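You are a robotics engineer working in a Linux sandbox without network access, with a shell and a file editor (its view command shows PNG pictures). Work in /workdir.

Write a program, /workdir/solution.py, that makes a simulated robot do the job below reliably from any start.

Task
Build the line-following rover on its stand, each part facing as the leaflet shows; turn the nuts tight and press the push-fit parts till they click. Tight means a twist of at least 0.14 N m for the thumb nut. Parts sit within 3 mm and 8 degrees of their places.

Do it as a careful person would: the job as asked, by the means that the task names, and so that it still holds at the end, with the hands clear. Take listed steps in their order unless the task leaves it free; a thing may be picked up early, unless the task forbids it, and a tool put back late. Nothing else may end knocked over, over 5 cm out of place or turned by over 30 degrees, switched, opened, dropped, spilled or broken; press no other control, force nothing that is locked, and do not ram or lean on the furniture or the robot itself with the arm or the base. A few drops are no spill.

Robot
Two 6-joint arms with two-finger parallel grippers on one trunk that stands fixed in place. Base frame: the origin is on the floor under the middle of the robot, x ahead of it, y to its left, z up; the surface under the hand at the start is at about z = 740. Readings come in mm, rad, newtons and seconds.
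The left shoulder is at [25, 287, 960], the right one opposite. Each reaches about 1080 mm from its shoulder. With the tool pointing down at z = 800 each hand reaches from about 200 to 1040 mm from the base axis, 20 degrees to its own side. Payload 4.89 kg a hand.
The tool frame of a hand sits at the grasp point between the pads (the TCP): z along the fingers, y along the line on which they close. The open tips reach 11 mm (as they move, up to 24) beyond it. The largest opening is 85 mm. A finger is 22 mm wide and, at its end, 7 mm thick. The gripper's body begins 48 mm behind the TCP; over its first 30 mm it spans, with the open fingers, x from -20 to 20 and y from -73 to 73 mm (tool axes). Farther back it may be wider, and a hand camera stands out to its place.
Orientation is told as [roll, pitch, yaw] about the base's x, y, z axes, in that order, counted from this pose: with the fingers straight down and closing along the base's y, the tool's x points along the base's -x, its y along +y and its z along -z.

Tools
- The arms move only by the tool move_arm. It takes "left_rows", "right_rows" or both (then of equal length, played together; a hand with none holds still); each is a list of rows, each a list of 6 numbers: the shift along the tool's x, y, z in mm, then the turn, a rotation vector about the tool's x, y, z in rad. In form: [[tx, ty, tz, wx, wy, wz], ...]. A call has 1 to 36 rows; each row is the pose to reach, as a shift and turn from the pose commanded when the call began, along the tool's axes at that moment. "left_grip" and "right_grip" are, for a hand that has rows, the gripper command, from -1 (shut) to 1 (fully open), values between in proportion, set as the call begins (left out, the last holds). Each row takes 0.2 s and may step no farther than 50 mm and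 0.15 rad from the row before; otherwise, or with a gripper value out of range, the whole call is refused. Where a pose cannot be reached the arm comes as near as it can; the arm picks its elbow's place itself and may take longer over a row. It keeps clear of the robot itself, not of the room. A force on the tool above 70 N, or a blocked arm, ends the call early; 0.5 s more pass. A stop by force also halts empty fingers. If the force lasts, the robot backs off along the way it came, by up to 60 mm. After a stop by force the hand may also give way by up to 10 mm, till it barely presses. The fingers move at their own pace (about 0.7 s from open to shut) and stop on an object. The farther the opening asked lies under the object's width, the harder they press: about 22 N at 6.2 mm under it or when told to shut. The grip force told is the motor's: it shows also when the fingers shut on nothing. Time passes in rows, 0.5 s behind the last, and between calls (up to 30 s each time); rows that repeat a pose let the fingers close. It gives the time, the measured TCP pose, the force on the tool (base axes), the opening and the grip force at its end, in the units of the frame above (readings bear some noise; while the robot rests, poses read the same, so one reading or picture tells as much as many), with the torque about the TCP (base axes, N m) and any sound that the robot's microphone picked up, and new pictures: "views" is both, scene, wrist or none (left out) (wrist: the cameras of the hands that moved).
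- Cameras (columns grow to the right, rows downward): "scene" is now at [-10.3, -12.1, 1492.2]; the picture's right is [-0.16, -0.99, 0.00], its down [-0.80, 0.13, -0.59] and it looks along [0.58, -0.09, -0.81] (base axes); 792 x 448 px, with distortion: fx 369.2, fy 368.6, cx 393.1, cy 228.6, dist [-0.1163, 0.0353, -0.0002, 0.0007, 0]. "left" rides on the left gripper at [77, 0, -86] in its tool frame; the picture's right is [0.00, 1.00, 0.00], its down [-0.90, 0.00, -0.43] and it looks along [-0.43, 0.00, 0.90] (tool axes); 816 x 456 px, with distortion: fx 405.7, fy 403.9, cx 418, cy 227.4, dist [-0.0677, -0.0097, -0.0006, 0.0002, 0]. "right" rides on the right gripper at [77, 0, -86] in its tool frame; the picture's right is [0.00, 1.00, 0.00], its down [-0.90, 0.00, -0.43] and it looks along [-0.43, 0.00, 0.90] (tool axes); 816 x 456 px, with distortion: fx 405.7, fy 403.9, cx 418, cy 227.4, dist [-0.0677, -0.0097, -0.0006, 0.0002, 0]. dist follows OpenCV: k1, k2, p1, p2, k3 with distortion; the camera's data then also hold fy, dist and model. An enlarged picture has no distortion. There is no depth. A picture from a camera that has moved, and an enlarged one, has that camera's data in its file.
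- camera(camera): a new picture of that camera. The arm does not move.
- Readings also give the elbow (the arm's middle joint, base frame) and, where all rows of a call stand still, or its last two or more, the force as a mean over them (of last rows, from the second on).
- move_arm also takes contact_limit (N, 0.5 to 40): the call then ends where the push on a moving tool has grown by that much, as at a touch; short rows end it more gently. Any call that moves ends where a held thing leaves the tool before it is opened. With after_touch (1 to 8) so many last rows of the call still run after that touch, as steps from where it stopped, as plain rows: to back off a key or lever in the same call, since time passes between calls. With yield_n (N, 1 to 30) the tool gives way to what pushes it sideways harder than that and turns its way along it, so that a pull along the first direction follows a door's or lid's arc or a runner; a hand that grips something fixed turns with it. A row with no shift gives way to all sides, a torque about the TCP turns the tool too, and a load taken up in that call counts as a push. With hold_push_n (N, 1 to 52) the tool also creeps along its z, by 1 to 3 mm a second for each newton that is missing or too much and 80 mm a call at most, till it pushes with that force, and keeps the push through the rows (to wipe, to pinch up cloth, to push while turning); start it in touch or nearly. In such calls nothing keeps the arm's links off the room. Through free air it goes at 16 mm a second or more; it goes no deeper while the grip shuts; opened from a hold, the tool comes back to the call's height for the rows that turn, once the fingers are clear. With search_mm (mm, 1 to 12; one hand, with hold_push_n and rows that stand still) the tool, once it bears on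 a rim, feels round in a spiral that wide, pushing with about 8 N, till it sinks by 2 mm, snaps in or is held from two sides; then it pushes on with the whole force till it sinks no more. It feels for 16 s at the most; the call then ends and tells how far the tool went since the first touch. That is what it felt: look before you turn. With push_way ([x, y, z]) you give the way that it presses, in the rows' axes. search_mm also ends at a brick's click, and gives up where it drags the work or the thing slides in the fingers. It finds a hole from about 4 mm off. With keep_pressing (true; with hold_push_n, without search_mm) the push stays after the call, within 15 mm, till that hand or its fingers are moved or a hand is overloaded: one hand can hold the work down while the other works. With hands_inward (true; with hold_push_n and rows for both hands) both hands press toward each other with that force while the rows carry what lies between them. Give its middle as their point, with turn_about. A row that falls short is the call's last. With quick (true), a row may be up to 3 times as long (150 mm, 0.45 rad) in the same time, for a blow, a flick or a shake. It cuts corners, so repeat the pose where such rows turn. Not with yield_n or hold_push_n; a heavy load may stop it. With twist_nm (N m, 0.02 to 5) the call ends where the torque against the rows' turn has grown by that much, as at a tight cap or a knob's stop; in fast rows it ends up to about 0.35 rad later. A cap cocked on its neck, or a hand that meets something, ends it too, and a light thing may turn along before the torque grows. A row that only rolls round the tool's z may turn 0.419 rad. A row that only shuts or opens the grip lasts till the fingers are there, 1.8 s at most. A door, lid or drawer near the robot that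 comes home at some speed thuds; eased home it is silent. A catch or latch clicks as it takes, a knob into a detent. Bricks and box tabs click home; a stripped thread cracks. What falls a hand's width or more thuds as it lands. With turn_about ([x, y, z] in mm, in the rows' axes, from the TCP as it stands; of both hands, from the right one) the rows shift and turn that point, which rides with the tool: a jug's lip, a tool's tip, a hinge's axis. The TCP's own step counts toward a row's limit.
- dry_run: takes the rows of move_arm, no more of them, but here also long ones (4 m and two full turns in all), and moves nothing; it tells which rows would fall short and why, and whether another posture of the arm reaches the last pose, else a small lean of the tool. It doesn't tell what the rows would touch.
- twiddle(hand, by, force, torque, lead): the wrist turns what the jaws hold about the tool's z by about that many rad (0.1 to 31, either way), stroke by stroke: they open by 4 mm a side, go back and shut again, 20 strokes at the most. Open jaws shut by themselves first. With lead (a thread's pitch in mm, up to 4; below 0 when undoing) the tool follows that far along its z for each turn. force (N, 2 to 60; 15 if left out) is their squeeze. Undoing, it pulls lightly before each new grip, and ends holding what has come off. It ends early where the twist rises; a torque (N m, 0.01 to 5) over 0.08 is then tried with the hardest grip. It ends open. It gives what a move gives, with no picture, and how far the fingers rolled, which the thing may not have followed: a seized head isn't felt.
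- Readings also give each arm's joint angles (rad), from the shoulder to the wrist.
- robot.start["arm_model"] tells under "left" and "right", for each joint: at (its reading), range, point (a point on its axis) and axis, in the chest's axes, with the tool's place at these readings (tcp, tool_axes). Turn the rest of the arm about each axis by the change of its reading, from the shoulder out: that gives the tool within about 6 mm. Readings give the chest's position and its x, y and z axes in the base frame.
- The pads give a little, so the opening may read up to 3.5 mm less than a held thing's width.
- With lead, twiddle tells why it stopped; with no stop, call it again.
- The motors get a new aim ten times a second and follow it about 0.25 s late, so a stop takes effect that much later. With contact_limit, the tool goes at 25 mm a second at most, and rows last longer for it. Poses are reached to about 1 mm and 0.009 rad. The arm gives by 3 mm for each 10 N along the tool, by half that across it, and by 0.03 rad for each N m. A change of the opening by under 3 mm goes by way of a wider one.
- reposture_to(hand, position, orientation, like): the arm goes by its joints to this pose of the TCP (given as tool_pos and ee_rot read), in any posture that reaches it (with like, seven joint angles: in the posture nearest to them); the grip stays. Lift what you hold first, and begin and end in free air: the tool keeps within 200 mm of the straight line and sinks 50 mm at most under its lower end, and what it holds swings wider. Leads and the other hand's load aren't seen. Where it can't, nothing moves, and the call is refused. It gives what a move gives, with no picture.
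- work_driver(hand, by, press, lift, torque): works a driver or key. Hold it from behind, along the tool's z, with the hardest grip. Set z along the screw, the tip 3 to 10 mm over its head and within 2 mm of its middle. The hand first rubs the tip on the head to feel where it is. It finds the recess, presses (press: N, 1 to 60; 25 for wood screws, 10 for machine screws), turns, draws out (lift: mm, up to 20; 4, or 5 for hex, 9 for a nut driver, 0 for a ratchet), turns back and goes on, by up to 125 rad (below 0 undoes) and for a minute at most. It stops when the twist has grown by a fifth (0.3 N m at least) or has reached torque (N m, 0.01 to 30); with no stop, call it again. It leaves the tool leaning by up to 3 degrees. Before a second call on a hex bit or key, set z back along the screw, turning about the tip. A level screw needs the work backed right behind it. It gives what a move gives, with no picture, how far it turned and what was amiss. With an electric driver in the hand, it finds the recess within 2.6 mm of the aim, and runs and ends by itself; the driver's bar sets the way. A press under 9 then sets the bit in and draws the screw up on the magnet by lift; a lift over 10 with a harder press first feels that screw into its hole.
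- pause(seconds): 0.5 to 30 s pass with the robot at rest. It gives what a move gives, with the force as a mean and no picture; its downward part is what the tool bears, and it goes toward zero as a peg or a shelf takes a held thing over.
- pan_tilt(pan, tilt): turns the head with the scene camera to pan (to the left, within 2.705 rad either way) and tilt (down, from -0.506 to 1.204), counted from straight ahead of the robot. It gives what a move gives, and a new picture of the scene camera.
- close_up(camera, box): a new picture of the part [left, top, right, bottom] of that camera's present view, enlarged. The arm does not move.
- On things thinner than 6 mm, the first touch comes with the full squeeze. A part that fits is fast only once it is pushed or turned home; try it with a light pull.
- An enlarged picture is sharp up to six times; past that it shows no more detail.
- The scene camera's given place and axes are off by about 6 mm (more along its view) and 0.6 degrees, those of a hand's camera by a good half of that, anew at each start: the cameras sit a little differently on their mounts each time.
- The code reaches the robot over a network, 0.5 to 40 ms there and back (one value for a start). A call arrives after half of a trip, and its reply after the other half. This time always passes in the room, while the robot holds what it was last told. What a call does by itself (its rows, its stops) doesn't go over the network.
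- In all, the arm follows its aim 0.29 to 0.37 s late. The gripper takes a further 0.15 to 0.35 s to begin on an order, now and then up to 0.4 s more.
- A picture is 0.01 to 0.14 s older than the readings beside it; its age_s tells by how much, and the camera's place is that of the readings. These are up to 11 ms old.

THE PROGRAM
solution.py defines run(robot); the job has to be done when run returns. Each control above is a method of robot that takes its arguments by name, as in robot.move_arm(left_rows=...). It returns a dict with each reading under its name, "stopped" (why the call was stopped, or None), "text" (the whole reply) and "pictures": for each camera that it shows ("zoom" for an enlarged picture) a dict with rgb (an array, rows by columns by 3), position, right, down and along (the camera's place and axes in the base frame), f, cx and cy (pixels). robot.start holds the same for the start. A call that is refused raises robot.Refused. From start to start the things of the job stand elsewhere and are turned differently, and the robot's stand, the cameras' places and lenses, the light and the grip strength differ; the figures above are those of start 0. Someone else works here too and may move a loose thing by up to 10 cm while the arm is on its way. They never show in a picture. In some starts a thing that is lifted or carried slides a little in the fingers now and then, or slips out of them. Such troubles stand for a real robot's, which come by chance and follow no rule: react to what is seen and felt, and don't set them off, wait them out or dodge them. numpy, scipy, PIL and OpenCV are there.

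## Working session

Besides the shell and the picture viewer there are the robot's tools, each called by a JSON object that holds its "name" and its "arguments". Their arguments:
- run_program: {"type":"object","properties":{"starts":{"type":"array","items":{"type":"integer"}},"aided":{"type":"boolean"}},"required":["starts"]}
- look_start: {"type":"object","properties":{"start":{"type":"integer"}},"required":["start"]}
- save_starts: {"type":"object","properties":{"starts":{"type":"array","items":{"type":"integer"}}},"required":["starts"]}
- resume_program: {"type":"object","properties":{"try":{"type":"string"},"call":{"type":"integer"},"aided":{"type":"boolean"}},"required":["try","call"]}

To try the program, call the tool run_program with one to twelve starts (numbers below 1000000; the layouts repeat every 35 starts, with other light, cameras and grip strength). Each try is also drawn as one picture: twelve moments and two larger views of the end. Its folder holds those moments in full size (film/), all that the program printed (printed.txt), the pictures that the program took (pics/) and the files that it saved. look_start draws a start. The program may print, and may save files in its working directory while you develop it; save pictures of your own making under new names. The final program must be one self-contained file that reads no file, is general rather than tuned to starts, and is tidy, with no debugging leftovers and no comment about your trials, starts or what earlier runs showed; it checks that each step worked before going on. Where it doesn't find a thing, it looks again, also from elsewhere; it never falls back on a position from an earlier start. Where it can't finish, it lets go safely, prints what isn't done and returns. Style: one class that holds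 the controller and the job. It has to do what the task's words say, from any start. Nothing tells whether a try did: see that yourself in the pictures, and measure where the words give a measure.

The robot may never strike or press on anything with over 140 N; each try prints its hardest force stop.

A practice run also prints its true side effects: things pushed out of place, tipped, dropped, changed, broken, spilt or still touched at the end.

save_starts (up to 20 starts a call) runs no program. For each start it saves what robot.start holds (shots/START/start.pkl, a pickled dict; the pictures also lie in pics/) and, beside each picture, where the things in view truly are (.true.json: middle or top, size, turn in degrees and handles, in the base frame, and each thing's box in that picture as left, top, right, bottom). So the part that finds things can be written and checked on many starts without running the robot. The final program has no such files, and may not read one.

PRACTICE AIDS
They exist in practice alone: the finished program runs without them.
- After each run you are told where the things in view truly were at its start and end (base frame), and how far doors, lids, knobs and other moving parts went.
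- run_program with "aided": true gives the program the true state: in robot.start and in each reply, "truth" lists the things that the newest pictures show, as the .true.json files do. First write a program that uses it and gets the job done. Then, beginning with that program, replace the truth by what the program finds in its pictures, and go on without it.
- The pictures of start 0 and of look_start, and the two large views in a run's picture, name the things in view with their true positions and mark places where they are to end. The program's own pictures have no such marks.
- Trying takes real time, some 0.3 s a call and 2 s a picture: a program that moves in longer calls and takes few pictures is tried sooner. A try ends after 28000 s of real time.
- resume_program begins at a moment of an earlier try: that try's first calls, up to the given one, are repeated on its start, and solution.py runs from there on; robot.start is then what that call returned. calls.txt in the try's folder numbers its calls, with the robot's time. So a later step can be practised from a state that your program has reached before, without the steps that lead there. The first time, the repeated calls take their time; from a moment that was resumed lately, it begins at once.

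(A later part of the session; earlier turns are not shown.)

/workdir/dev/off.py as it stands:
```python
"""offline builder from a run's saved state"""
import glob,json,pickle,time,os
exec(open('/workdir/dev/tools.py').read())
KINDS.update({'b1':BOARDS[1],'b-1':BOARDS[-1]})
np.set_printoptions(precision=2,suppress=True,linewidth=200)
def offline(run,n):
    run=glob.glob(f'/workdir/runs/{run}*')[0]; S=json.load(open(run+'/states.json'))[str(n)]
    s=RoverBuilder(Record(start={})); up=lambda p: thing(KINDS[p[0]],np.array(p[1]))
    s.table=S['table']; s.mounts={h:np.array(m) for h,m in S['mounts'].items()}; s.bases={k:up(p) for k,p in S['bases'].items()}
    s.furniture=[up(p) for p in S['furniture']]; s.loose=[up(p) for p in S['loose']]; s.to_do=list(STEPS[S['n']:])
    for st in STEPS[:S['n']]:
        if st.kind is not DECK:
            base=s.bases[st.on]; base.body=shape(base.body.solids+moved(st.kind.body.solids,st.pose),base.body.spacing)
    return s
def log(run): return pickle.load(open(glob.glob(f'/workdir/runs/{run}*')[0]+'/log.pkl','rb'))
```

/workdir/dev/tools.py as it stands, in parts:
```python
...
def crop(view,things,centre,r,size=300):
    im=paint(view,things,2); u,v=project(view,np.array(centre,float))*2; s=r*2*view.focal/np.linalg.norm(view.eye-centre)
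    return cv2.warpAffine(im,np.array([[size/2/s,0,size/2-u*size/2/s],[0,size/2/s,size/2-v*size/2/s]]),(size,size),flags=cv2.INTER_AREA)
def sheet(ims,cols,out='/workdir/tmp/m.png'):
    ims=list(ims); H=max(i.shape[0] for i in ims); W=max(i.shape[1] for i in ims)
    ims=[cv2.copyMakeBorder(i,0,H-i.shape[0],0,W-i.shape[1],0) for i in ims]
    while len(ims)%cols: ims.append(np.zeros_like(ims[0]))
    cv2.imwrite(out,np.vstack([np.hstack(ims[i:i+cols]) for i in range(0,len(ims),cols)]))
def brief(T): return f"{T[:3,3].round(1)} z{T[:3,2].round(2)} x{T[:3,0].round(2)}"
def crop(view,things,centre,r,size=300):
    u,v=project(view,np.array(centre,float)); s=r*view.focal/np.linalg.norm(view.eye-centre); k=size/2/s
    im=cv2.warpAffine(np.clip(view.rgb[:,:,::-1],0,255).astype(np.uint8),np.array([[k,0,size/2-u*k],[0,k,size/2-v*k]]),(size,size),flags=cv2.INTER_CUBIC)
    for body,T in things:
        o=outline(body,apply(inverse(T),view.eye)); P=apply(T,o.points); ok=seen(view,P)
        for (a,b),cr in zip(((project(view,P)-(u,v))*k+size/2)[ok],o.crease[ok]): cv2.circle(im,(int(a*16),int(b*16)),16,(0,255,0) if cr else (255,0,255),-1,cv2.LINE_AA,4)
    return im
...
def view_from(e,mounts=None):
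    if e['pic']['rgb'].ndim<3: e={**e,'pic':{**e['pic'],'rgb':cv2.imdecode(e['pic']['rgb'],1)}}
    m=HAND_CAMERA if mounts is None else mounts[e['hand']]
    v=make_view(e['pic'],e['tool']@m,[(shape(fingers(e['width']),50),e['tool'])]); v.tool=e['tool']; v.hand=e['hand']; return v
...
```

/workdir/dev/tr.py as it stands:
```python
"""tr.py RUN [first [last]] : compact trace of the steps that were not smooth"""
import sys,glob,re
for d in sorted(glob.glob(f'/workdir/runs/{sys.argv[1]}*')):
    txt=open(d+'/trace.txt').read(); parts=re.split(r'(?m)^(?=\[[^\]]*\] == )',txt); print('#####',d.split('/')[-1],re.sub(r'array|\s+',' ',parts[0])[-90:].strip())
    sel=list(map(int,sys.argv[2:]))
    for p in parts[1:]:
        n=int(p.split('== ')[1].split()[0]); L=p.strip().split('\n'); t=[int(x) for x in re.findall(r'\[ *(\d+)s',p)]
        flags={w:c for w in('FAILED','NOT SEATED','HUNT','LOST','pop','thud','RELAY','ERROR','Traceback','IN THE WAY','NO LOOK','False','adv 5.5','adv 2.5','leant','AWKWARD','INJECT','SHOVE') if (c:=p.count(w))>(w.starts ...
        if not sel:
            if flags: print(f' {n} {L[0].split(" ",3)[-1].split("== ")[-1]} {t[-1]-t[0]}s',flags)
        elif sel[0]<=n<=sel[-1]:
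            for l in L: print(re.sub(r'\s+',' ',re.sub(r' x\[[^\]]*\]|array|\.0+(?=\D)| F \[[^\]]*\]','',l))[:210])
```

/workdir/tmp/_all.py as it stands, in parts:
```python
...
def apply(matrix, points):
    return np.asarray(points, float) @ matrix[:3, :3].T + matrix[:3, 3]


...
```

```bash
cd /workdir && cat src/e_vision.py
```

```text
# ---------------------------------------------------------------- pictures

# For each colour: the ends of its line in the plane of ln(red / green) and ln(blue / green), the width of that line,
# and the least and most brightness, with the surroundings at 1.
TINTS = {'red': ((0.45, -0.03), (1.6, -0.25), 0.19, 0.1, 3),
         'blue': ((-0.2, 0.36), (-1.2, 1.2), 0.19, 0.1, 3),
         'green': ((-0.42, -0.25), (-1.6, -0.75), 0.18, 0.1, 3),
         'purple': ((0.15, 0.33), (0.8, 1.3), 0.16, 0.1, 3),
         'orange': ((0.44, -0.3), (0.75, -1.0), 0.13, 0.25, 3),
         'amber': ((0.44, -0.7), (0.55, -2.3), 0.17, 0.2, 3),
         'yellow': ((0.16, -0.8), (0.28, -2.8), 0.15, 0.15, 3),
         'teal': ((-0.17, 0.05), (-0.7, 0.2), 0.1, 0.1, 0.72),
         'white': ((-0.05, 0.03), (0.14, -0.22), 0.09, 0.55, 3),
         'black': ((-0.05, 0.02), (0.12, -0.2), 0.2, 0, 0.52),
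         'metal': ((-0.15, 0.1), (0.2, -0.35), 0.1, 0.2, 3),
         'brass': ((0, -0.2), (0.25, -0.9), 0.15, 0.2, 3),
         'wood': ((0.14, -0.26), (0.36, -0.62), 0.06, 0.4, 1.6),
         'table': ((-0.02, 0), (-0.25, 0.14), 0.055, 0.5, 1.3)}
LEVEL = 150.0


def likeness(rgb):
    """For each pixel and colour, from 0 to 1, how well a surface of that colour would explain it."""
    tint = np.log((rgb[..., [0, 2]] + 6) / (rgb[..., 1:2] + 6))
    brightness = rgb @ np.array([0.33, 0.47, 0.2]) / LEVEL
    result = np.ones(rgb.shape[:-1] + (len(COLOURS),), np.float32)
    for name, (start, end, width, least, most) in TINTS.items():
        line, offset = np.subtract(end, start), tint - start
        aside = offset - np.clip(offset @ line / (line @ line), 0, 1)[..., None] * line
        inside = np.clip((brightness - least) / 0.12 + 1, 0, 1) * np.clip((most - brightness) / 0.12 + 1, 0, 1)
        result[..., COLOUR[name]] = np.exp(-0.5 * ((aside ** 2).sum(-1) / width ** 2) ** 1.5) * inside
    return result


def evidence_table():
    """For each of 64^3 pixel values and each colour: from -1 (surely not that) to 1 (that, and no background)."""
    levels = np.arange(64) * 4 + 1.5
    like = likeness(np.stack(np.meshgrid(levels, levels, levels, indexing='ij'), -1).reshape(-1, 3))
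    ground = np.repeat(like[:, [COLOUR['wood'], COLOUR['table']]].max(1, keepdims=True), len(COLOURS), 1)
    ground[:, COLOUR['wood']], ground[:, COLOUR['table']] = like[:, COLOUR['table']], like[:, COLOUR['wood']]
    for shiny in ('white', 'brass'):
        like[:, COLOUR[shiny]] = np.maximum(like[:, COLOUR[shiny]], 0.8 * like[:, [COLOUR['wood'], COLOUR['table']]].max(1))
    table = like * (1 - ground) - (1 - like) * (1 + ground) / 2
    table[:, COLOUR['any']] = 0
    return table


EVIDENCE = evidence_table()


def balanced(rgb):
    """The picture with the colour cast taken out, so that table and boards look as usual."""
    rgb = cv2.GaussianBlur(rgb.astype(np.float32), (0, 0), 0.7)
    sample = rgb[::12, ::12].reshape(-1, 3)
    brightness = sample.mean(1)
    sample = sample[brightness > 0.6 * np.percentile(brightness, 75)]
    gain = np.clip(LEVEL / np.median(sample.mean(1)), 0.75, 1.6)
    shifts = np.linspace(-0.16, 0.16, 9)
    casts = np.array([[red, 0, blue] for red in shifts for blue in shifts])
    like = likeness(sample[::4] * gain * np.exp(casts)[:, None])
    merit = like[..., [COLOUR['wood'], COLOUR['table']]].max(-1).mean(1) - 3 * (casts ** 2).sum(1)
    weight = np.exp((merit - merit.max()) / 0.02)
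    return rgb * (gain * np.exp(weight @ casts / weight.sum())).astype(np.float32)


def make_view(picture, camera, screens=()):
    """A picture without distortion, its camera's pose, and the (body, pose) pairs that may hide things in it."""
    rgb = balanced(picture['rgb'])
    return Record(rgb=rgb, lab=cv2.cvtColor(np.minimum(rgb / 300, 1), cv2.COLOR_RGB2Lab), camera=camera,
                  eye=camera[:3, 3], focal=picture['f'], centre=np.array([picture['cx'], picture['cy']]) - 0.5,
                  size=np.array(rgb.shape[1::-1]), screens=list(screens))


def screened(view, things, without=None):
    """The same view with more things that may hide something in it, and without a body that is looked for."""
    screens = [pair for pair in view.screens if pair[0] is not without] + [(t.body, t.pose) for t in things]
    return Record(**{**vars(view), 'screens': screens})


def project(view, points):
    local = apply(inverse(view.camera), points)
    return local[..., :2] / np.maximum(local[..., 2:], 1) * view.focal + view.centre


def rays(view, pixels):
    flat = (np.asarray(pixels, float) - view.centre) / view.focal
    return unit(np.concatenate([flat, np.ones_like(flat[..., :1])], -1)) @ view.camera[:3, :3].T


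def on_level(view, pixels, height):
    """Where the rays through pixels reach a height."""
    along = rays(view, pixels)
    return view.eye + along * (height - view.eye[2]) / np.minimum(along[..., 2:], -0.01)


def seen(view, points):
    """Which points are in the picture with nothing known before them."""
    pixels = project(view, points)
    clear = ((pixels > 3) & (pixels < view.size - 4)).all(1)
    far = np.linalg.norm(points - view.eye, axis=1)
    for body, place in view.screens:
        depth = cast(body, apply(inverse(place), view.eye), unit(points - view.eye) @ place[:3, :3])
        clear &= depth.min(0) > far - 1
    return clear


def sample(image, pixels):
    return cv2.remap(image, pixels.astype(np.float32), None, cv2.INTER_LINEAR, borderMode=cv2.BORDER_REPLICATE)


def codes(rgb):
    """Each pixel's row in the table of evidence."""
    level = np.clip(rgb / np.maximum(rgb.max(-1, keepdims=True) / 255, 1) / 4, 0, 63).astype(np.int32)
    return (level[..., 0] * 64 + level[..., 1]) * 64 + level[..., 2]


# ---------------------------------------------------------------- fitting shapes to pictures

AREA_WORTH = 1 / 6
FOUND, CERTAIN = 0.2, 0.5  # the shares of evidence at which a thing counts as seen, and as beyond doubt


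def surface(body, eye):
    """An even scatter of the body's points that face the eye, their colours, and the area that each stands for."""
    middle = (body.low + body.high) / 2
    axes = between(Z, middle - eye)
    span = (body.corners - middle) @ axes[:, :2]
    step = max(0.7 * body.spacing, np.sqrt(np.prod(np.ptp(span, axis=0)) / 700))
    lines = [np.arange(low, high, step) for low, high in zip(1.08 * span.min(0), 1.08 * span.max(0))]
    along = unit(middle + np.stack(np.meshgrid(*lines), -1).reshape(-1, 2) @ axes[:, :2].T - eye)
    depth = cast(body, eye, along)
    met = np.isfinite(depth.min(0))
    return eye + along[met] * depth.min(0)[met, None], body.colour[depth.argmin(0)[met]], step ** 2


def edges_near(view, body, place, reach):
    """Looks across the body's outline, by `reach` either way, for the three likeliest edges at each point."""
    line = outline(body, apply(inverse(place), view.eye))
    points, out = apply(place, line.points), line.out @ place[:3, :3].T
    keep = seen(view, points) & seen(view, points + out * min(reach, 2))
    if keep.sum() < 4:
        return None
    points, out, inner, outer = points[keep], out[keep], line.inner[keep], line.outer[keep]
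    tangents = body.edges[line.index[keep], 3:6] @ place[:3, :3].T
    pixels = project(view, points)
    ahead = project(view, points + tangents) - pixels
    scale = view.focal / np.median((points - view.eye) @ view.camera[:3, 2])
    along = unit(ahead)
    normal = along[:, ::-1] * (1, -1)
    normal *= np.sign(((project(view, points + out) - pixels) * normal).sum(1, keepdims=True) + 1e-9)
    step = max(0.5, reach * scale / 24)
    lag = max(1, round(1 / step))
    offsets = step * np.arange(-(count := int(max(reach * scale, 2) / step) + 4 * lag), count + 1)
    grid = pixels[:, None] + offsets[:, None] * normal[:, None]
    lab = sum(sample(view.lab, grid + shift * along[:, None]) for shift in (-1.5, 0, 1.5)) / 3 * (1, 1.5, 1.5)
    slope = np.linalg.norm(lab[:, 2 * lag:] - lab[:, :-2 * lag], axis=2)[:, 2 * lag:-2 * lag]
    code = codes(sample(view.rgb, grid))
    ours = EVIDENCE[code, inner[:, None]] - EVIDENCE[code, outer[:, None]]
    change = (ours[:, :-6 * lag] - ours[:, 6 * lag:]) / 2
    worth = slope / (slope + 5) * np.clip(0.75 + change, 0.15, 1.25)
    before, peak, after = slope[:, :-2], slope[:, 1:-1], slope[:, 2:]
    worth = worth[:, 1:-1] * (peak >= before) * (peak > after)
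    found = offsets[3 * lag + 1:-3 * lag - 1] + step * np.clip(
        0.5 * (before - after) / np.minimum(before - 2 * peak + after, -1e-6), -0.5, 0.5)
    best = np.argsort(-worth, axis=1)[:, :3]
    pull = np.stack([((project(view, points + axis * 0.01) - pixels) * normal).sum(1) for axis in (X, Y, Z)], 1)
    length = np.minimum(np.linalg.norm(ahead, axis=1) / scale, 1) * body.spacing * np.where(line.crease[keep], 0.2, 1)
    return Record(points=points, pull=pull * 100 / scale, length=length, grain=1 / scale,
                  found=np.take_along_axis(found, best, 1) / scale, worth=np.take_along_axis(worth, best, 1))


def stiffness(shift, angle, axes=np.eye(3)):
    """How firmly a pose is believed, from the spread of its place and of its angles along some axes."""
    spread = np.r_[np.broadcast_to(shift, 3), np.broadcast_to(angle, 3)]
    both = np.kron(np.eye(2), axes)
    return both @ np.diag(spread ** -2.0) @ both.T


def twist_between(a, b):
    return np.r_[b[:3, 3] - a[:3, 3], turn_vector(b[:3, :3] @ a[:3, :3].T)]


def refine(body, place, views, reaches=(4, 2, 1), belief=stiffness(6, 0.25)):
    """Moves a pose until the body's outline lies on edges of the views. Gives the pose and its stiffness."""
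    start, firmness = place, belief
    for reach in reaches:
        parts = [e for e in (edges_near(view, body, place, reach) for view in views) if e]
        if not parts:
            break
        points, pull, length, found, worth = (np.concatenate([getattr(e, name) for e in parts])
                                              for name in ('points', 'pull', 'length', 'found', 'worth'))
        noise = np.concatenate([np.full(len(e.points), np.hypot(0.12, 0.4 * e.grain)) for e in parts])[:, None]
        lever = np.c_[pull, np.cross(points - place[:3, 3], pull)]
        step, back = np.zeros(6), twist_between(place, start)
        for width in reach * np.array([0.7, 0.6, 0.5, 0.4, 0.3, 0.25, 0.2, 0.2]):
            near = worth * np.exp(-0.5 * (found - (lever @ step)[:, None]) ** 2 / (width ** 2 + noise ** 2))
            share = near / (near.sum(1, keepdims=True) + 0.25) * length[:, None] / 8 / noise ** 2
            firmness = belief + lever.T @ (lever * share.sum(1, keepdims=True))
            step = np.linalg.solve(firmness, lever.T @ (share * found).sum(1) + belief @ back)
        place = pose(place[:3, 3] + step[:3], turn(step[3:]) @ place[:3, :3])
    return place, firmness


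def rate(body, place, views, slack=0.35):
    """How well the views bear out a pose: the sum of the evidence, the most it could be, and its share of that."""
    on_edges = on_faces = length = extent = 0.0
    for view in views:
        edges = edges_near(view, body, place, 3 * slack)
        if not edges:
            continue
        near = np.exp(-0.5 * edges.found ** 2 / (slack ** 2 + edges.grain ** 2))
        on_edges += (2 * np.minimum(edges.worth * near, 0.8).max(1) - 0.6) @ edges.length
        length += edges.length.sum()
        points, colours, area = surface(body, apply(inverse(place), view.eye))
        points = apply(place, points)
        pixels, shown = sample(view.rgb, project(view, points)[None])[0], seen(view, points)
        on_faces += EVIDENCE[codes(pixels), colours][shown].sum() * area * AREA_WORTH
        extent += shown.sum() * area * AREA_WORTH
    total, amount = on_edges + on_faces, length + extent
    share = min(total / max(amount, 1), 1.5 * on_edges / max(length, 1))
    return Record(pose=place, total=total, amount=amount, share=share)


def patch(view, centre, radius, grain):
    """The view around a point, square to the line of sight: maps of edges in six directions, then of each colour."""
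    axes = between(Z, centre - view.eye)
    line = np.arange(-(half := int(radius / grain)), half + 1) * grain
    points = centre + np.stack(np.meshgrid(line, line), -1) @ axes[:, :2].T
    shown = seen(view, points[::3, ::3].reshape(-1, 3)).reshape((2 * half) // 3 + 1, -1)
    shown = cv2.resize(shown.astype(np.float32), points.shape[:2])
    pixels = project(view, points)
    blur = max(0.4 * grain * view.focal / np.linalg.norm(centre - view.eye), 0.3)
    lab, rgb = (sample(cv2.GaussianBlur(image, (0, 0), blur), pixels) for image in (view.lab, view.rgb))
    right, down = (cv2.Sobel(lab, cv2.CV_32F, *way) / 4 for way in ((1, 0), (0, 1)))
    maps = []
    for angle in np.arange(6) * np.pi / 6:
        c, s = np.float32(np.cos(angle)), np.float32(np.sin(angle))
        edge = np.linalg.norm(c * right + s * down, axis=2) - np.linalg.norm(c * down - s * right, axis=2) - 1.5
        edge = np.maximum(edge, 0)
        maps.append(2 * cv2.GaussianBlur(cv2.dilate(edge / (edge + 5), np.ones((2, 2))), (0, 0), 0.8) - 0.6)
    maps = np.concatenate([maps, np.moveaxis(EVIDENCE[codes(rgb)], 2, 0)]) * shown
    return Record(maps=maps.astype(np.float32), axes=axes, eye=view.eye, half=half)


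def match(body, place, area, shifts, grain):
    """The evidence in a patch for the body at a pose, with each of these shifts."""
    eye = apply(inverse(place), area.eye)
    line, (points, colours, weight) = outline(body, eye), surface(body, eye)
    axes = place[:3, :3].T @ area.axes
    out, tangents = line.out @ axes, body.edges[line.index, 3:6] @ axes
    layers = np.r_[np.round(np.arctan2(out[:, 1], out[:, 0]) * 6 / np.pi).astype(int) % 6, 6 + colours]
    weights = np.r_[np.hypot(tangents[:, 0], tangents[:, 1]) * body.spacing * np.where(line.crease, 0.2, 1),
                    np.full(len(points), weight * AREA_WORTH)].astype(np.float32)
    local = (np.r_[line.points, points] - eye) @ axes
    moves = np.round(shifts @ area.axes[:, :2] / grain).astype(int)
    first, size = moves.min(0), np.ptp(moves, axis=0) + 1
    corner = np.round(local[:, :2] / local[:, 2:] * np.linalg.norm(eye) / grain).astype(int) + area.half + first
    corner = np.clip(corner, 0, 2 * area.half + 1 - size)
    windows = np.lib.stride_tricks.sliding_window_view(area.maps, size[::-1], (1, 2))
    scores = np.tensordot(weights, windows[layers, corner[:, 1], corner[:, 0]], 1)
    return scores[moves[:, 1] - first[1], moves[:, 0] - first[0]]


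def resting_turns(part, yaws=None):
    """The ways in which a part may be turned when it lies on something level."""
    turns = []
    for up in part.rests:
        upright = part.spin is not None and abs(up[part.spin]) > 0.9
        for yaw in [0] if upright else np.arange(0, 2 * np.pi - 0.01, np.pi / 12) if yaws is None else yaws:
            axes = pose(axes=turn(Z * yaw) @ between(up, Z))
            if all(difference(part, axes, other)[1] > 0.01 for other in turns[-24:] if len(part.flips) > 1):
                turns.append(axes)
    return [t[:3, :3] for t in turns]


def search(part, near, views, reach, floors, turns, tilts=0, keep=6):
    """The likeliest poses of a part that lies within reach of a point, on a floor at one of these heights."""
    body = part.body
    size = size_of(body)
    grain = max(0.55 * body.spacing, reach / 28)
    centre = np.r_[near[:2], np.mean(floors) + min(size / 2, lowest(body, turns[0]))]
    areas = [patch(view, centre, 1.15 * (size + reach) + np.ptp(floors) + 0.5 * size, grain) for view in views]
    line = np.arange(-reach, reach + 0.01, grain)
    grid = np.stack(np.meshgrid(line, line, np.array(floors, float) - centre[2]), -1).reshape(-1, 3)
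    grid = grid[np.hypot(grid[:, 0], grid[:, 1]) <= reach]

    def best_place(axes):
        shifts = grid + Z * lowest(body, axes)
        scores = sum(match(body, pose(centre, axes), area, shifts, grain) for area in areas)
        return Record(total=scores.max(), pose=pose(centre + shifts[scores.argmax()], axes))

    found = distinct(part, [best_place(axes) for axes in turns], 0.3)
    for _ in range(tilts):
        leans = [turn(Z * k * np.pi / 3) @ X * 0.3 for k in range(6)]
        found += [best_place(turn(lean) @ guess.pose[:3, :3]) for guess in found[:4] for lean in leans]
        found = distinct(part, found, 0.25)
    return [guess.pose for guess in distinct(part, found, 0.5)[:keep]]


def distinct(part, guesses, angle, most=12):
    """The best guesses, without those that are nearly the same as a better one."""
    kept = []
    for guess in sorted(guesses, key=lambda g: -g.total):
        if len(kept) < most and all((difference(part, guess.pose, k.pose) > np.array([8, angle])).any() for k in kept):
            kept.append(guess)
    return kept


def settle(part, guesses, views, reaches=(4, 2, 1)):
    """Refines and rates guesses; gives the distinct ones, best first."""
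    return distinct(part, [rate(part.body, refine(part.body, guess, views, reaches)[0], views) for guess in guesses], 0.5)


def by_its_hole(place, views):
    """A wheel's pose, turned round if its hub's hole is on the other side. None if no view shows a face well."""
    view = max(views, key=lambda view: abs(unit(view.eye - place[:3, 3]) @ place[:3, 1]))
    facing = unit(view.eye - place[:3, 3]) @ place[:3, 1]
    place = place if facing > 0 else place @ HALF_TURN['z']
    ring = np.array([turn(Y * k * np.pi / 6) @ X for k in range(12)])
    points = apply(place, np.array([0.8, 1.6, 4.9])[:, None, None] * ring + 11 * Y)
    if abs(facing) < 0.55 or not seen(view, points[2]).all():
        return None
    light = sample(view.rgb, project(view, points))[..., :2].mean(2)
    return place if np.percentile(light[:2], 30) < 0.68 * np.median(light[2]) else place @ HALF_TURN['z']


def covered(view, solids_at):
    """The pixels that some (solid, pose) pairs take up."""
    mask = np.zeros(view.size[::-1], np.uint8)
    signs = np.array(list(itertools.product((1, -1), repeat=3)))
    for solid, place in solids_at:
        corners = project(view, apply(place, solid.centre + signs * (solid.half + 1.5)))
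        cv2.fillConvexPoly(mask, cv2.convexHull(np.clip(corners, -5000, 5000).astype(np.int32)), 1)
    return mask > 0


def hints(view, part, known):
    """Where a picture has the part's colour, or for a shiny part any contrast, that no known thing accounts for."""
    shiny = COLOURS[part.colour] in ('white', 'brass')
    solids = [(solid, t.pose) for t in known for solid in t.body.solids]
    alike = (part.colour, COLOUR['white'], COLOUR['metal'], COLOUR['any']) if shiny else (part.colour, COLOUR['white'])
    evidence = EVIDENCE[codes(view.rgb), part.colour]
    heat = np.maximum(evidence, 0)
    heat[covered(view, [pair for pair in solids if pair[0].colour in alike])] = 0
    if shiny:
        lab = np.clip(view.lab * 2 + (0, 128, 128), 0, 255).astype(np.uint8)
        contrast = np.linalg.norm(lab.astype(np.float32) - cv2.medianBlur(lab, int(view.focal / 16) * 2 + 1), axis=2)
        contrast[covered(view, [pair for pair in solids if pair[0].colour != COLOUR['wood'] or pair[0].half.max() < 60])] = 0
        heat = np.maximum(heat / 2, np.clip(contrast / 30 - 0.15, 0, 1) * (evidence > -0.45))
    shown = ~covered(view, [(solid, place) for body, place in view.screens for solid in body.solids])
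    return np.dstack([heat * shown, shown]).astype(np.float32)


def spots(part, views, known, middle, extent, heights, most):
    """The places in an area, at some heights, where the views agree best that the part may be."""
    lines = [np.arange(-half, half, 2.5) + centre for centre, half in zip(middle, extent)]
    images, found = [hints(view, part, known) for view in views], []
    for height in heights:
        grid = np.stack(np.meshgrid(*lines, height), -1)[:, :, 0]
        total = sum(cv2.remap(image, project(view, grid).astype(np.float32), None, cv2.INTER_LINEAR)
                    for view, image in zip(views, images))
        heat = cv2.GaussianBlur(total[..., 0] / (total[..., 1] + 0.3), (0, 0), max(size_of(part.body) / 12, 1.6))
        long = 2 * int(size_of(part.body) / 2.5) + 15
        heat -= np.maximum(*[cv2.morphologyEx(heat, cv2.MORPH_OPEN, np.ones(size)) for size in ((1, long), (long, 1))])
        peaks = (heat == cv2.dilate(heat, np.ones((9, 9)))) & (heat > 0.04)
        found += zip(heat[peaks], grid[peaks])
    kept = []
    for _, place in sorted(found, key=lambda pair: -pair[0]):
        if all(np.hypot(*(place - other)[:2]) > 0.7 * size_of(part.body) for other in kept):
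            kept.append(place)
    return kept[:most]


def between_boards(view, height):
    """The point on a level where the view is most like a gap between the two wooden boards."""
    grid = np.stack(np.meshgrid(np.arange(300, 1100, 10.0), np.arange(-900, 901, 10.0), height), -1)[:, :, 0]
    wood = cv2.blur(EVIDENCE[codes(sample(view.rgb, project(view, grid))), COLOUR['wood']], (22, 26))
    merit = np.roll(wood, 24, 0) + np.roll(wood, -24, 0) - wood / 2
    return grid[np.unravel_index(merit.argmax(), merit.shape)]


def best_views(views, point, radius, count=3):
    """The views that show all round a point from nearest."""
    ring = point + radius * np.array([(0, 0, 0), X, -X, Y, -Y, Z])
    shown = [(seen(view, ring).mean(), view) for view in views]
    shown.sort(key=lambda pair: np.linalg.norm(pair[1].eye - point) / (pair[0] + 0.01))
    return [view for share, view in shown[:count] if share > 0.6]


def hand_eye(views, fits):
    """From fits of one fixed body in several views: the error of the camera's mount, and the body's true pose."""
    first, effects, weights = fits[0][0], [], []
    for view, (place, firmness) in zip(views, fits):
        axes, none = view.camera[:3, :3], np.zeros((3, 3))
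        swing = np.cross(axes.T, place[:3, 3] - view.eye).T
        effects.append(np.block([[np.eye(3), none, -axes, -swing], [none, np.eye(3), none, -axes]]))
        weights.append(inverse(inverse(firmness) + inverse(stiffness(0.15, 0.001))))
    twists, trust = [twist_between(first, place) for place, _ in fits], np.ones(len(fits))
    for _ in range(6):
        normal = np.diag(np.r_[np.zeros(6), np.full(3, 5.0 ** -2), np.full(3, 0.01 ** -2)])
        normal += sum(t * e.T @ w @ e for t, e, w in zip(trust, effects, weights))
        solution = np.linalg.solve(normal, sum(t * e.T @ w @ d for t, e, w, d in zip(trust, effects, weights, twists)))
        misses = [d - e @ solution for e, d in zip(effects, twists)]
        trust = np.array([1 / (1 + m @ w @ m / 40) for m, w in zip(misses, weights)])
    body_shift, body_turn, mount_shift, mount_turn = solution.reshape(4, 3)
    return pose(mount_shift, turn(mount_turn)), pose(first[:3, 3] + body_shift, turn(body_turn) @ first[:3, :3])


def true_mount(views, mount, place):
    """A hand camera's mount and the chassis' pose, from rough ones and views of it. None if too few views show it."""
    for reach in (30, 6):
        shown, fits = [], []
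        for view in views:
            view.camera = view.tool @ mount
            view.eye = view.camera[:3, 3]
            guess = search(CHASSIS, place[:3, 3], [view], reach, [place[2, 3] - 3], [place[:3, :3]])[0]
            fit = refine(CHASSIS.body, guess, [view], (5, 2.5, 1.2, 0.7))
            if rate(CHASSIS.body, fit[0], [view]).share > FOUND / 2:
                shown.append(view)
                fits.append(fit)
        if len(shown) < 4:
            return None
        error, place = hand_eye(shown, fits)
        mount, place = mount @ error, pose(place[:3, 3], between(place[:3, 2], Z) @ place[:3, :3])
    return mount, place
```

```bash
cd /workdir && python dev/tr.py 026_start3 3 3 | head -70
```

```text
##### 026_start3 -0.13, 0.21])), ('right',  ([ 2.31, 2.17, -1.38, 0.02, -0.16, 0. ]))] missing {} weak []
[1205s c406] == 3 wheel
[1225s c412] locate wheel True [739.9 -16.3 775.2] z[-0.31 0.01 0.95] moved [0.65 0.02] views [86, 87] share 0.65 TRUE rover wheel d[0 1 1] tilt 90
[1226s c412] plan left w 56 open 69 cost 0 take z [ 0. -0.01 -1. ] goal [812.8 64.6 797.1] z[-0. -0. -1.] spare 117
[1226s c412] PROD wheel ('right', '[812.4 40.9 803.5] z[ 0. 0.29 -0.96]') share 0.65
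[1245s c420] take w 54.5 [-0.38 0. 0.09 0.23 -0.04 -0.02] view 88
[1249s c423] INJECT wheel [809.8 47.4 799.9] z[-0. 0. 1.] rel [ 75. -92. 28.]
[1251s c425] TRAVEL FAILED left [812.4 44.4 797.2] z[ 0. -0. -1.] from [809.7 43.8 843. ] z[ 0. -0. -1.]
[1252s c426] LOST wheel [809.8 46.4 829.4] z[-0. 0. 1.]
[1267s c433] HUNT wheel [809.82 46.4 829.38] missing 0 [('[788.2 52.3 752.4] z[-0.09 -0.99 -0.11]', np.float64(0.52), 'TRUE rover wheel d[ 0 0 -1] tilt 6')]
[1284s c438] locate wheel True [788.2 52.4 752. ] z[-0.51 -0.85 -0.09] moved [0.43 3.12] views [92, 93] share 0.76 TRUE rover wheel d[ 0 0 -1] tilt 6
[1294s c438] plan right w 56 open 69 cost 0.4 take z [ 0.17 0.76 -0.63] goal [812.6 52.9 795.3] z[ 0.01 0.7 -0.71] spare 58
[1294s c438] PROD wheel ('right', '[812.4 40.9 803.5] z[ 0. 0.29 -0.96]') share 0.76
[1310s c447] take w 56.1 [ 0.18 0. -0.45 -0.07 -0.03 0.03] view 94
[1321s c451] aim held [-0.14 -0.18 0.21 -0.07 -0.04 -0.07] base [ 1.97 -2.33 -0.39 0.27 0.05 1.03] view 95
[1328s c457] adv 2.7 [ -0.8 -15.2 -0.3] 5.7:-0!touch [-1.2 -5.7 -0.1] w 56.1
[1329s c458] adv 4.5 [-1.2 -5.7 -0.1] 4.9:1(-3,0,-0) [-0.6 -4.9 0.2] w 56.1
[1334s c462] PROD wheel ('right', '[815.1 43.8 802.8] z[-0. 0.3 -0.95]') share -0.12
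[1339s c465] adv 4.5 [ 1.4 -16.6 0.8] -6:-0 [0.6 6. 0.2] w 0.0
[1353s c474] NOT SEATED view 98 [ 0.18 0.92 -1.1 2.75 0.06 0.13] share -0.15 owed 1 base [-0.52 0.37 0.33 -0.02 0.11 0.97]
[1365s c478] locate wheel True [809.7 60.9 752.6] z[ 0.52 -0.85 -0.11] moved [30.91 1.7 ] views [99, 100] share 0.81 TRUE rover wheel d[0 0 1] tilt 173
[1372s c478] plan NONE
[1378s c478] plan NONE
[1388s c478] RELAY left w 56 open 69 cost 0.3 take z [-0.01 0.13 -0.99] goal [665.2 -61. 775.4] z[ 0. -0. -1.] spare 78
[1404s c485] take w 55.8 [ 0.09 0. -0.04 -0.03 -0.08 0.19] view 101
[1414s c489] . {'contact_limit': 3} d [-150.5 -105.7 -27.2] w 55.8 ['touch']
[1416s c491] put down wheel [664.6 -61.7 759.1] z[ 0. -1. -0.]
[1438s c498] locate wheel True [664.6 -60.8 756.4] z[-0.02 -1. -0. ] moved [2.92 0. ] views [102, 103] share 0.77 TRUE rover wheel d[0 0 2] tilt 180
[1450s c498] plan NONE
[1458s c498] plan NONE
[1462s c498] RELAY right w 56 open 69 cost 0.8 take z [ 0.6 -0.36 -0.71] goal [842.5 -49. 782.9] z[ 0.71 -0. -0.71] spare 86
[1477s c507] take w 54.6 [ 0.13 0. 0.67 0. -0.11 -0.13] view 104
[1487s c511] . {'contact_limit': 3} d [841.2 -47.9 780.1] w 54.6 ['touch']
[1489s c513] put down wheel [856.2 -47.8 767.8] z[ 0. 0. -1.]
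[1498s c517] locate wheel True [855.9 -47.7 767.2] z[0. 0.44 0.9 ] moved [0.76 0. ] views [105, 106] share 0.79 TRUE rover wheel d[-1 0 0] tilt 90
[1498s c517] plan right w 56 open 69 cost 0 take z [-0. 0. -1.] goal [815.7 69.2 796.7] z[-0. 0. -1.] spare 43
[1499s c517] PROD wheel ('right', '[816.2 45.5 803. ] z[-0.01 0.3 -0.96]') share 0.79
[1506s c523] take w 54.8 [-0.39 0. 0.2 -0. 0.14 0.26] view 107
[1512s c526] aim held [-0.26 -0.19 0.19 -0. 0.06 -0.24] base [ 2.26 -0.65 0.03 -0.02 0.01 0.11] view 108
[1515s c528] adv 2.7 [ 0.3 -14.7 -0.2] 5.2:-0 [-0.8 -5.2 -0.1] w 54.8
[1516s c529] adv 4.5 [-0.8 -5.2 -0.1] 3.2:1 [-0.5 -3.2 1.1] w 54.8
[1520s c533] PROD wheel ('right', '[820.7 46.6 803.3] z[-0.02 0.3 -0.96]') share -0.48
[1526s c537] adv 4.5 [ -0.2 -16.2 2. ] -6.4:-0 [-0.7 6.4 1.3] w 0.3
[1539s c546] NOT SEATED view 111 [-0.99 0.72 -0.42 -0.55 -0.01 -0.91] share -0.27 owed 1 base [ 1.72 3.68 -0.47 -0.03 0.09 -1.85]
[1547s c550] locate wheel True [816.9 39. 755.9] z[ 0.09 -0.96 0.26] moved [41.08 1.31] views [112, 113] share 0.79 TRUE rover wheel d[0 0 1] tilt 165
[1550s c550] plan NONE
[1555s c550] plan NONE
[1561s c550] RELAY right w 56 open 69 cost 0.3 take z [ 0.01 0.5 -0.86] goal [667.8 -46.8 787.5] z[ 0. -0.71 -0.71] spare 104
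[1575s c559] take w 55.3 [-0.21 0. 0.34 0.03 0.15 -0.08] view 114
[1581s c562] . {'contact_limit': 3} d [-153. -92.5 -17.6] w 55.3 ['touch']
[1582s c564] put down wheel [667.8 -58.6 775.8] z[-0. 0. 1.]
[1595s c569] locate wheel True [668.5 -58.8 775.6] z[-0.15 0. 0.99] moved [0.74 0. ] views [115, 116] share 0.73 TRUE rover wheel d[0 2 0] tilt 90
[1597s c569] plan left w 56 open 69 cost 0 take z [ 0. -0. -1.] goal [818.8 71.3 796.4] z[-0. -0. -1.] spare 149
[1597s c569] PROD wheel ('right', '[819.5 47.6 802.7] z[-0.01 0.3 -0.96]') share 0.73
[1613s c582] take w 54.7 [-0.52 0. 0.42 0.23 -0.27 -0.2 ] view 117
[1619s c585] aim held [-0.07 -0.03 -0.04 -0. -0.11 0.12] base [-1.64 -2.51 -0.02 0.02 -0.02 0.04] view 118
[1626s c591] adv 2.7 [ 0.1 -14.3 -0.1] 5.8:-0 [-0. -5.8 -0.6] w 54.7
[1627s c592] adv 4.5 [-0. -5.8 -0.6] 2.5:-0 [ 0.8 -2.5 0.1] w 53.6
[1631s c596] PROD wheel ('right', '[815.7 43.9 802.4] z[-0. 0.3 -0.96]') share -0.18
[1640s c602] adv 4.5 [ 0.6 -15.8 -0.4] -5.8:2 [-0.7 5.8 -0.7] w 0.0
[1657s c611] NOT SEATED view 121 [ 0.42 1.33 -3.87 0.24 -0.01 3.48] share -0.32 owed 1 base [ 1.71 3.3 -0.24 -0.02 0.12 -2.14]
[1698s c618] locate wheel True [817.4 76.6 771.3] z[-0.31 0.06 0.95] moved [13.7 0.22] views [122, 123, 124] share 0.73 TRUE rover wheel d[0 1 0] tilt 90
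[1717s c618] plan right w 56 open 69 cost 0.8 take z [-0.21 0.76 -0.61] goal [814.1 54.9 795.3] z[ 0.02 0.71 -0.71] spare 24
[1718s c618] PROD wheel ('right', '[813.8 44.3 802.1] z[ 0.01 0.3 -0.96]') share 0.73
[1732s c626] take w 56.1 [-0.76 0. 0.06 -0. -0.24 0.03] view 125
[1738s c629] aim held [ 0.54 0.08 0.66 -0.21 2.26 0.2 ] base [ 0.01 0.53 0.07 -0.03 -0.03 -0.28] view 126
[1744s c635] adv 2.7 [ -0.6 -14.4 0.5] 6.4:1 [-0.1 -6.4 -0.4] w 56.1
[1745s c636] adv 4.5 [-0.1 -6.4 -0.4] 2.6:-1 [ 0.9 -2.6 -0.8] w 56.1
[1749s c640] PROD wheel ('right', '[812.3 43.6 802.1] z[ 0.01 0.3 -0.96]') share -0.04
[1756s c644] adv 4.5 [ -1.3 -14.4 0. ] -5.8:-0 [-0.1 5.8 -0.3] w 0.0
```

```bash
cd /workdir && cat > tmp/v1.py <<'E'
exec(open('/workdir/dev/off.py').read())
D=log('026_start3'); s=offline('026_start3',3); L=D['log']
print(brief(s.chassis))
for n,t in D['truth']:
    if 400<n<560 and ('motor' in t['name'] or 'chassis' in t['name']) and n%3==0: print(n,t['name'],t.get('centre') or t.get('top'),t.get('turn'),t.get('tilt'))
ims=[]
for i in (85,92,93,94,95,96,97,98):
    v=view_from(L[i],s.mounts); b=s.bases['chassis']
    ims.append(crop(v,[(b.body,b.pose)],apply(s.chassis,(70,-55,5)),70,400))
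sheet(ims,4)
E
python tmp/v1.py | awk '!s[$2$3$4$5$6$7$8$9$10$11]++' | head -40
```

```text
[735.2 139.1 772.2] z[0. 0. 1.] x[ 1.   -0.02 -0.  ]
402 gear motor [803.0, 181.0, 783.0] None 0
402 gear motor [802.0, 95.0, 783.0] None 0
450 gear motor [803.0, 182.0, 783.0] None 0
450 gear motor [802.0, 96.0, 783.0] None 0
459 gear motor [802.0, 184.0, 783.0] None 0
459 gear motor [803.0, 98.0, 783.0] None 0
465 gear motor [802.0, 185.0, 783.0] None 0
465 gear motor [803.0, 99.0, 783.0] None 0
486 gear motor [801.0, 187.0, 787.0] None 10
486 gear motor [802.0, 103.0, 803.0] None 10
489 gear motor [802.0, 194.0, 786.0] None 2
489 gear motor [815.0, 109.0, 788.0] None 2
```

View /workdir/tmp/m.png

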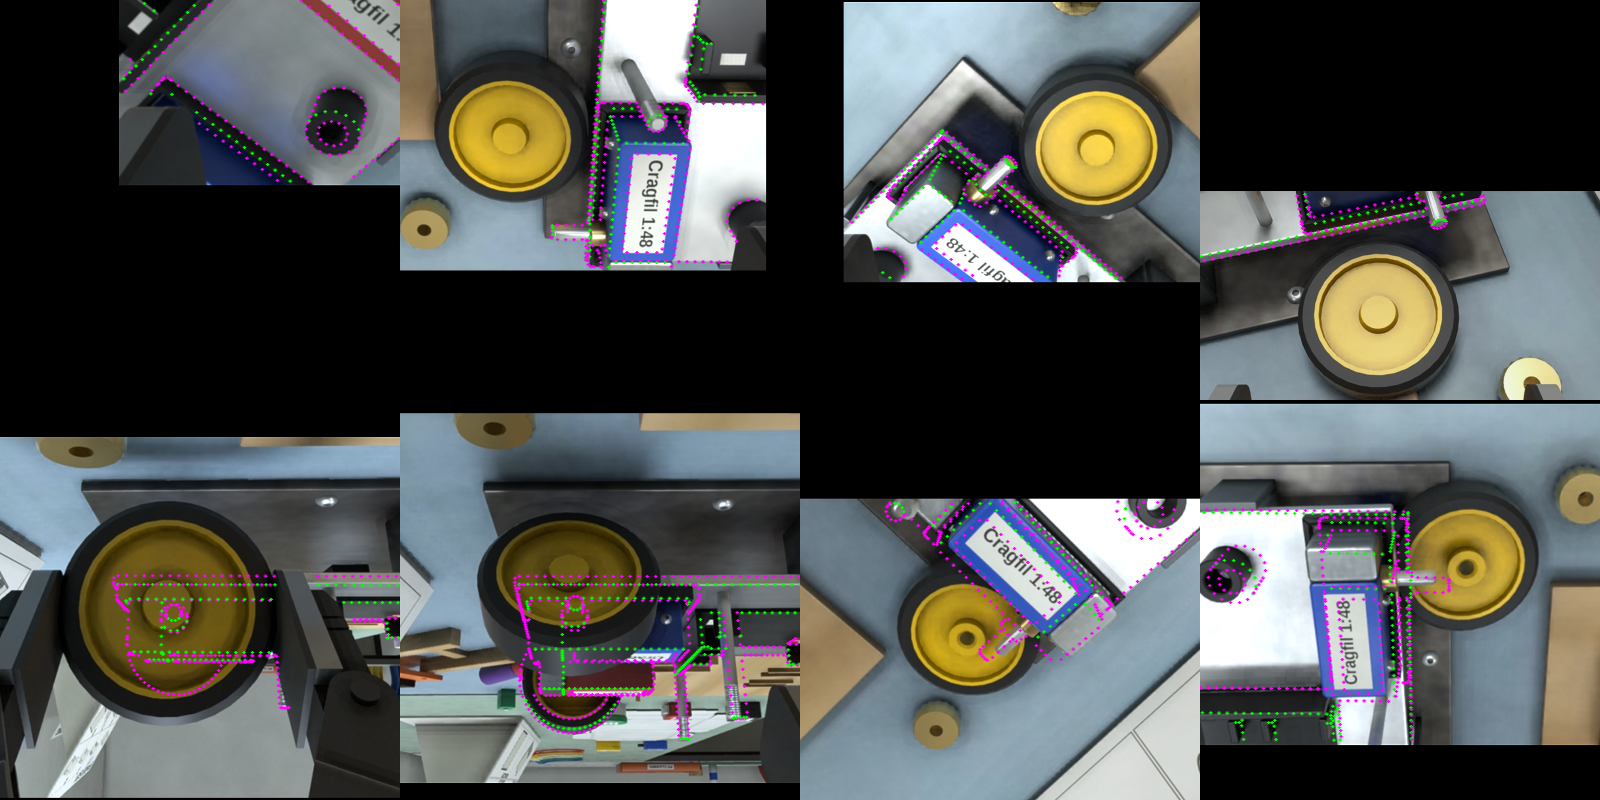

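```bash
cd /workdir && python dev/tr.py 026_start16 11 11 | cut -c1-190 | head -60
```

```text
##### 026_start16 1 , 0.04]))] missing {} weak [('spacer', np.float64(0.35)), ('spacer', np.float64(0.27))]
[1998s c727] == 11 spacer
[2008s c732] locate spacer True [593.8 214.2 762.2] z[-0. -0. 1.] moved [0.67 0.01] views [152, 153] share 0.55 TRUE long spacer d[0 0 1] tilt 0
[2022s c732] plan right w 12 open 25 cost 0 take z [ 0. 0. -1.] goal [ 757.8 -108. 812.7] z[ 0. 0. -1.] spare 86
[2035s c740] take w 11.2 [-0.2 0. 0.68 0.06 -0.02 -0. ] view 154
[2040s c743] INJECT spacer [723.4 -39.6 840. ] z[-0. -0.01 1. ] rel [-11. 19. 68.]
[2042s c745] TRAVEL FAILED right [ 757.6 -108.2 866.4] z[ 0. 0. -1.] from [722.9 -39.8 896.8] z[ 0. 0. -1.]
[2043s c746] LOST spacer [723.2 -39.6 870.7] z[-0. -0. 1.]
[2157s c789] HUNT spacer [723.19 -39.63 870.74] missing 0 [('[596.3 451.9 737.5] z[ 0.08 -0.99 0.08]', np.float64(0.52), 'TRUE top deck d[ 332 -193 17] tilt 6')]
[2170s c795] locate spacer True [600.9 438.1 752.2] z[ 0.07 -1. -0. ] moved [20.64 0.08] views [174, 175] share 0.33 TRUE top deck d[ 327 -179 3] tilt 6
[2171s c795] plan left w 12 open 25 cost 0.4 take z [ 0.06 -0.86 -0.5 ] goal [ 746.1 -108.1 812.6] z[ 0.5 0.01 -0.87] spare 56
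[2179s c799] TAKE FAILED w 25.6 False view 176
[2193s c804] locate spacer True [599.5 438.4 751.8] z[ 0.07 -1. 0.01] moved [1.53 0.01] views [177, 178] share 0.22 TRUE top deck d[ 329 -179 3] tilt 6
[2195s c804] plan left w 12 open 25 cost 0.5 take z [ 0.06 -0.87 -0.5 ] goal [ 745.9 -108.1 810. ] z[ 0.5 0.01 -0.87] spare 55
[2203s c807] TAKE FAILED w 25.4 False view 179
[2215s c812] locate spacer True [599.1 442. 751.7] z[ 0.07 -1. -0.01] moved [3.65 0.02] views [180, 181] share 0.25 TRUE top deck d[ 329 -183 3] tilt 6
[2219s c812] plan left w 12 open 25 cost 0.5 take z [ 0.06 -0.86 -0.51] goal [ 745.9 -108.1 810. ] z[ 0.5 0.01 -0.87] spare 58
[2226s c815] TAKE FAILED w 24.7 False view 182
[2240s c820] locate spacer True [599.3 441.8 751.7] z[ 0.07 -1. -0.01] moved [0.3 0. ] views [183, 184] share 0.23 TRUE top deck d[ 329 -183 3] tilt 6
[2244s c820] plan left w 12 open 25 cost 0.5 take z [ 0.06 -0.86 -0.51] goal [ 745.9 -108.1 810. ] z[ 0.5 0.01 -0.87] spare 59
[2252s c823] TAKE FAILED w 24.7 False view 185
[2263s c828] locate spacer True [599. 442.1 751.7] z[ 0.07 -1. -0.02] moved [0.48 0.01] views [186, 187] share 0.33 TRUE top deck d[ 329 -183 3] tilt 6
[2264s c828] plan left w 12 open 25 cost 0.5 take z [ 0.06 -0.85 -0.52] goal [ 745.9 -108.1 810. ] z[ 0.5 0.01 -0.87] spare 60
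[2269s c831] TAKE FAILED w 25.6 False view 188
[2280s c836] locate spacer True [599. 441.9 751.5] z[ 0.07 -1. -0.01] moved [0.35 0.01] views [189, 190] share 0.24 TRUE top deck d[ 329 -183 4] tilt 6
[2282s c836] plan left w 12 open 25 cost 0.5 take z [ 0.06 -0.86 -0.51] goal [ 745.9 -108.1 810. ] z[ 0.5 0.01 -0.87] spare 59
[2289s c839] TAKE FAILED w 25.5 False view 191
[2300s c844] locate spacer True [599.3 442. 751.8] z[ 0.07 -1. -0.02] moved [0.42 0.01] views [192, 193] share 0.31 TRUE top deck d[ 329 -183 3] tilt 6
[2304s c844] plan left w 12 open 25 cost 0.5 take z [ 0.06 -0.86 -0.51] goal [ 745.9 -108.1 810. ] z[ 0.5 0.01 -0.87] spare 60
[2309s c847] TAKE FAILED w 24.6 False view 194
[2319s c852] locate spacer True [599.3 441.9 751.4] z[ 0.07 -1. -0.01] moved [0.38 0. ] views [195, 196] share 0.24 TRUE top deck d[ 329 -183 4] tilt 6
[2320s c852] plan left w 12 open 25 cost 0.5 take z [ 0.06 -0.86 -0.51] goal [ 745.9 -108.1 810. ] z[ 0.5 0.01 -0.87] spare 59
[2326s c855] TAKE FAILED w 24.8 False view 197
[2337s c860] locate spacer True [599.2 441.9 751.6] z[ 0.07 -1. -0.01] moved [0.2 0. ] views [198, 199] share 0.24 TRUE top deck d[ 329 -183 3] tilt 6
[2338s c860] plan left w 12 open 25 cost 0.5 take z [ 0.06 -0.86 -0.51] goal [ 745.9 -108.1 810. ] z[ 0.5 0.01 -0.87] spare 59
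[2343s c863] TAKE FAILED w 25.1 False view 200
[2355s c868] locate spacer True [599. 442. 751.8] z[ 0.07 -1. -0.02] moved [0.32 0.01] views [201, 202] share 0.3 TRUE top deck d[ 329 -183 3] tilt 6
[2357s c868] plan left w 12 open 25 cost 0.5 take z [ 0.06 -0.85 -0.52] goal [ 745.9 -108.1 810. ] z[ 0.5 0.01 -0.87] spare 60
[2362s c871] TAKE FAILED w 25.1 False view 203
[2371s c876] locate spacer True [599.3 441.9 751.6] z[ 0.07 -1. -0.02] moved [0.41 0. ] views [204, 205] share 0.25 TRUE top deck d[ 329 -183 3] tilt 6
[2372s c876] plan left w 12 open 25 cost 0.5 take z [ 0.06 -0.86 -0.51] goal [ 745.9 -108.1 810. ] z[ 0.5 0.01 -0.87] spare 59
[2377s c879] TAKE FAILED w 25 False view 206
[2377s c879] STEP FAILED
```

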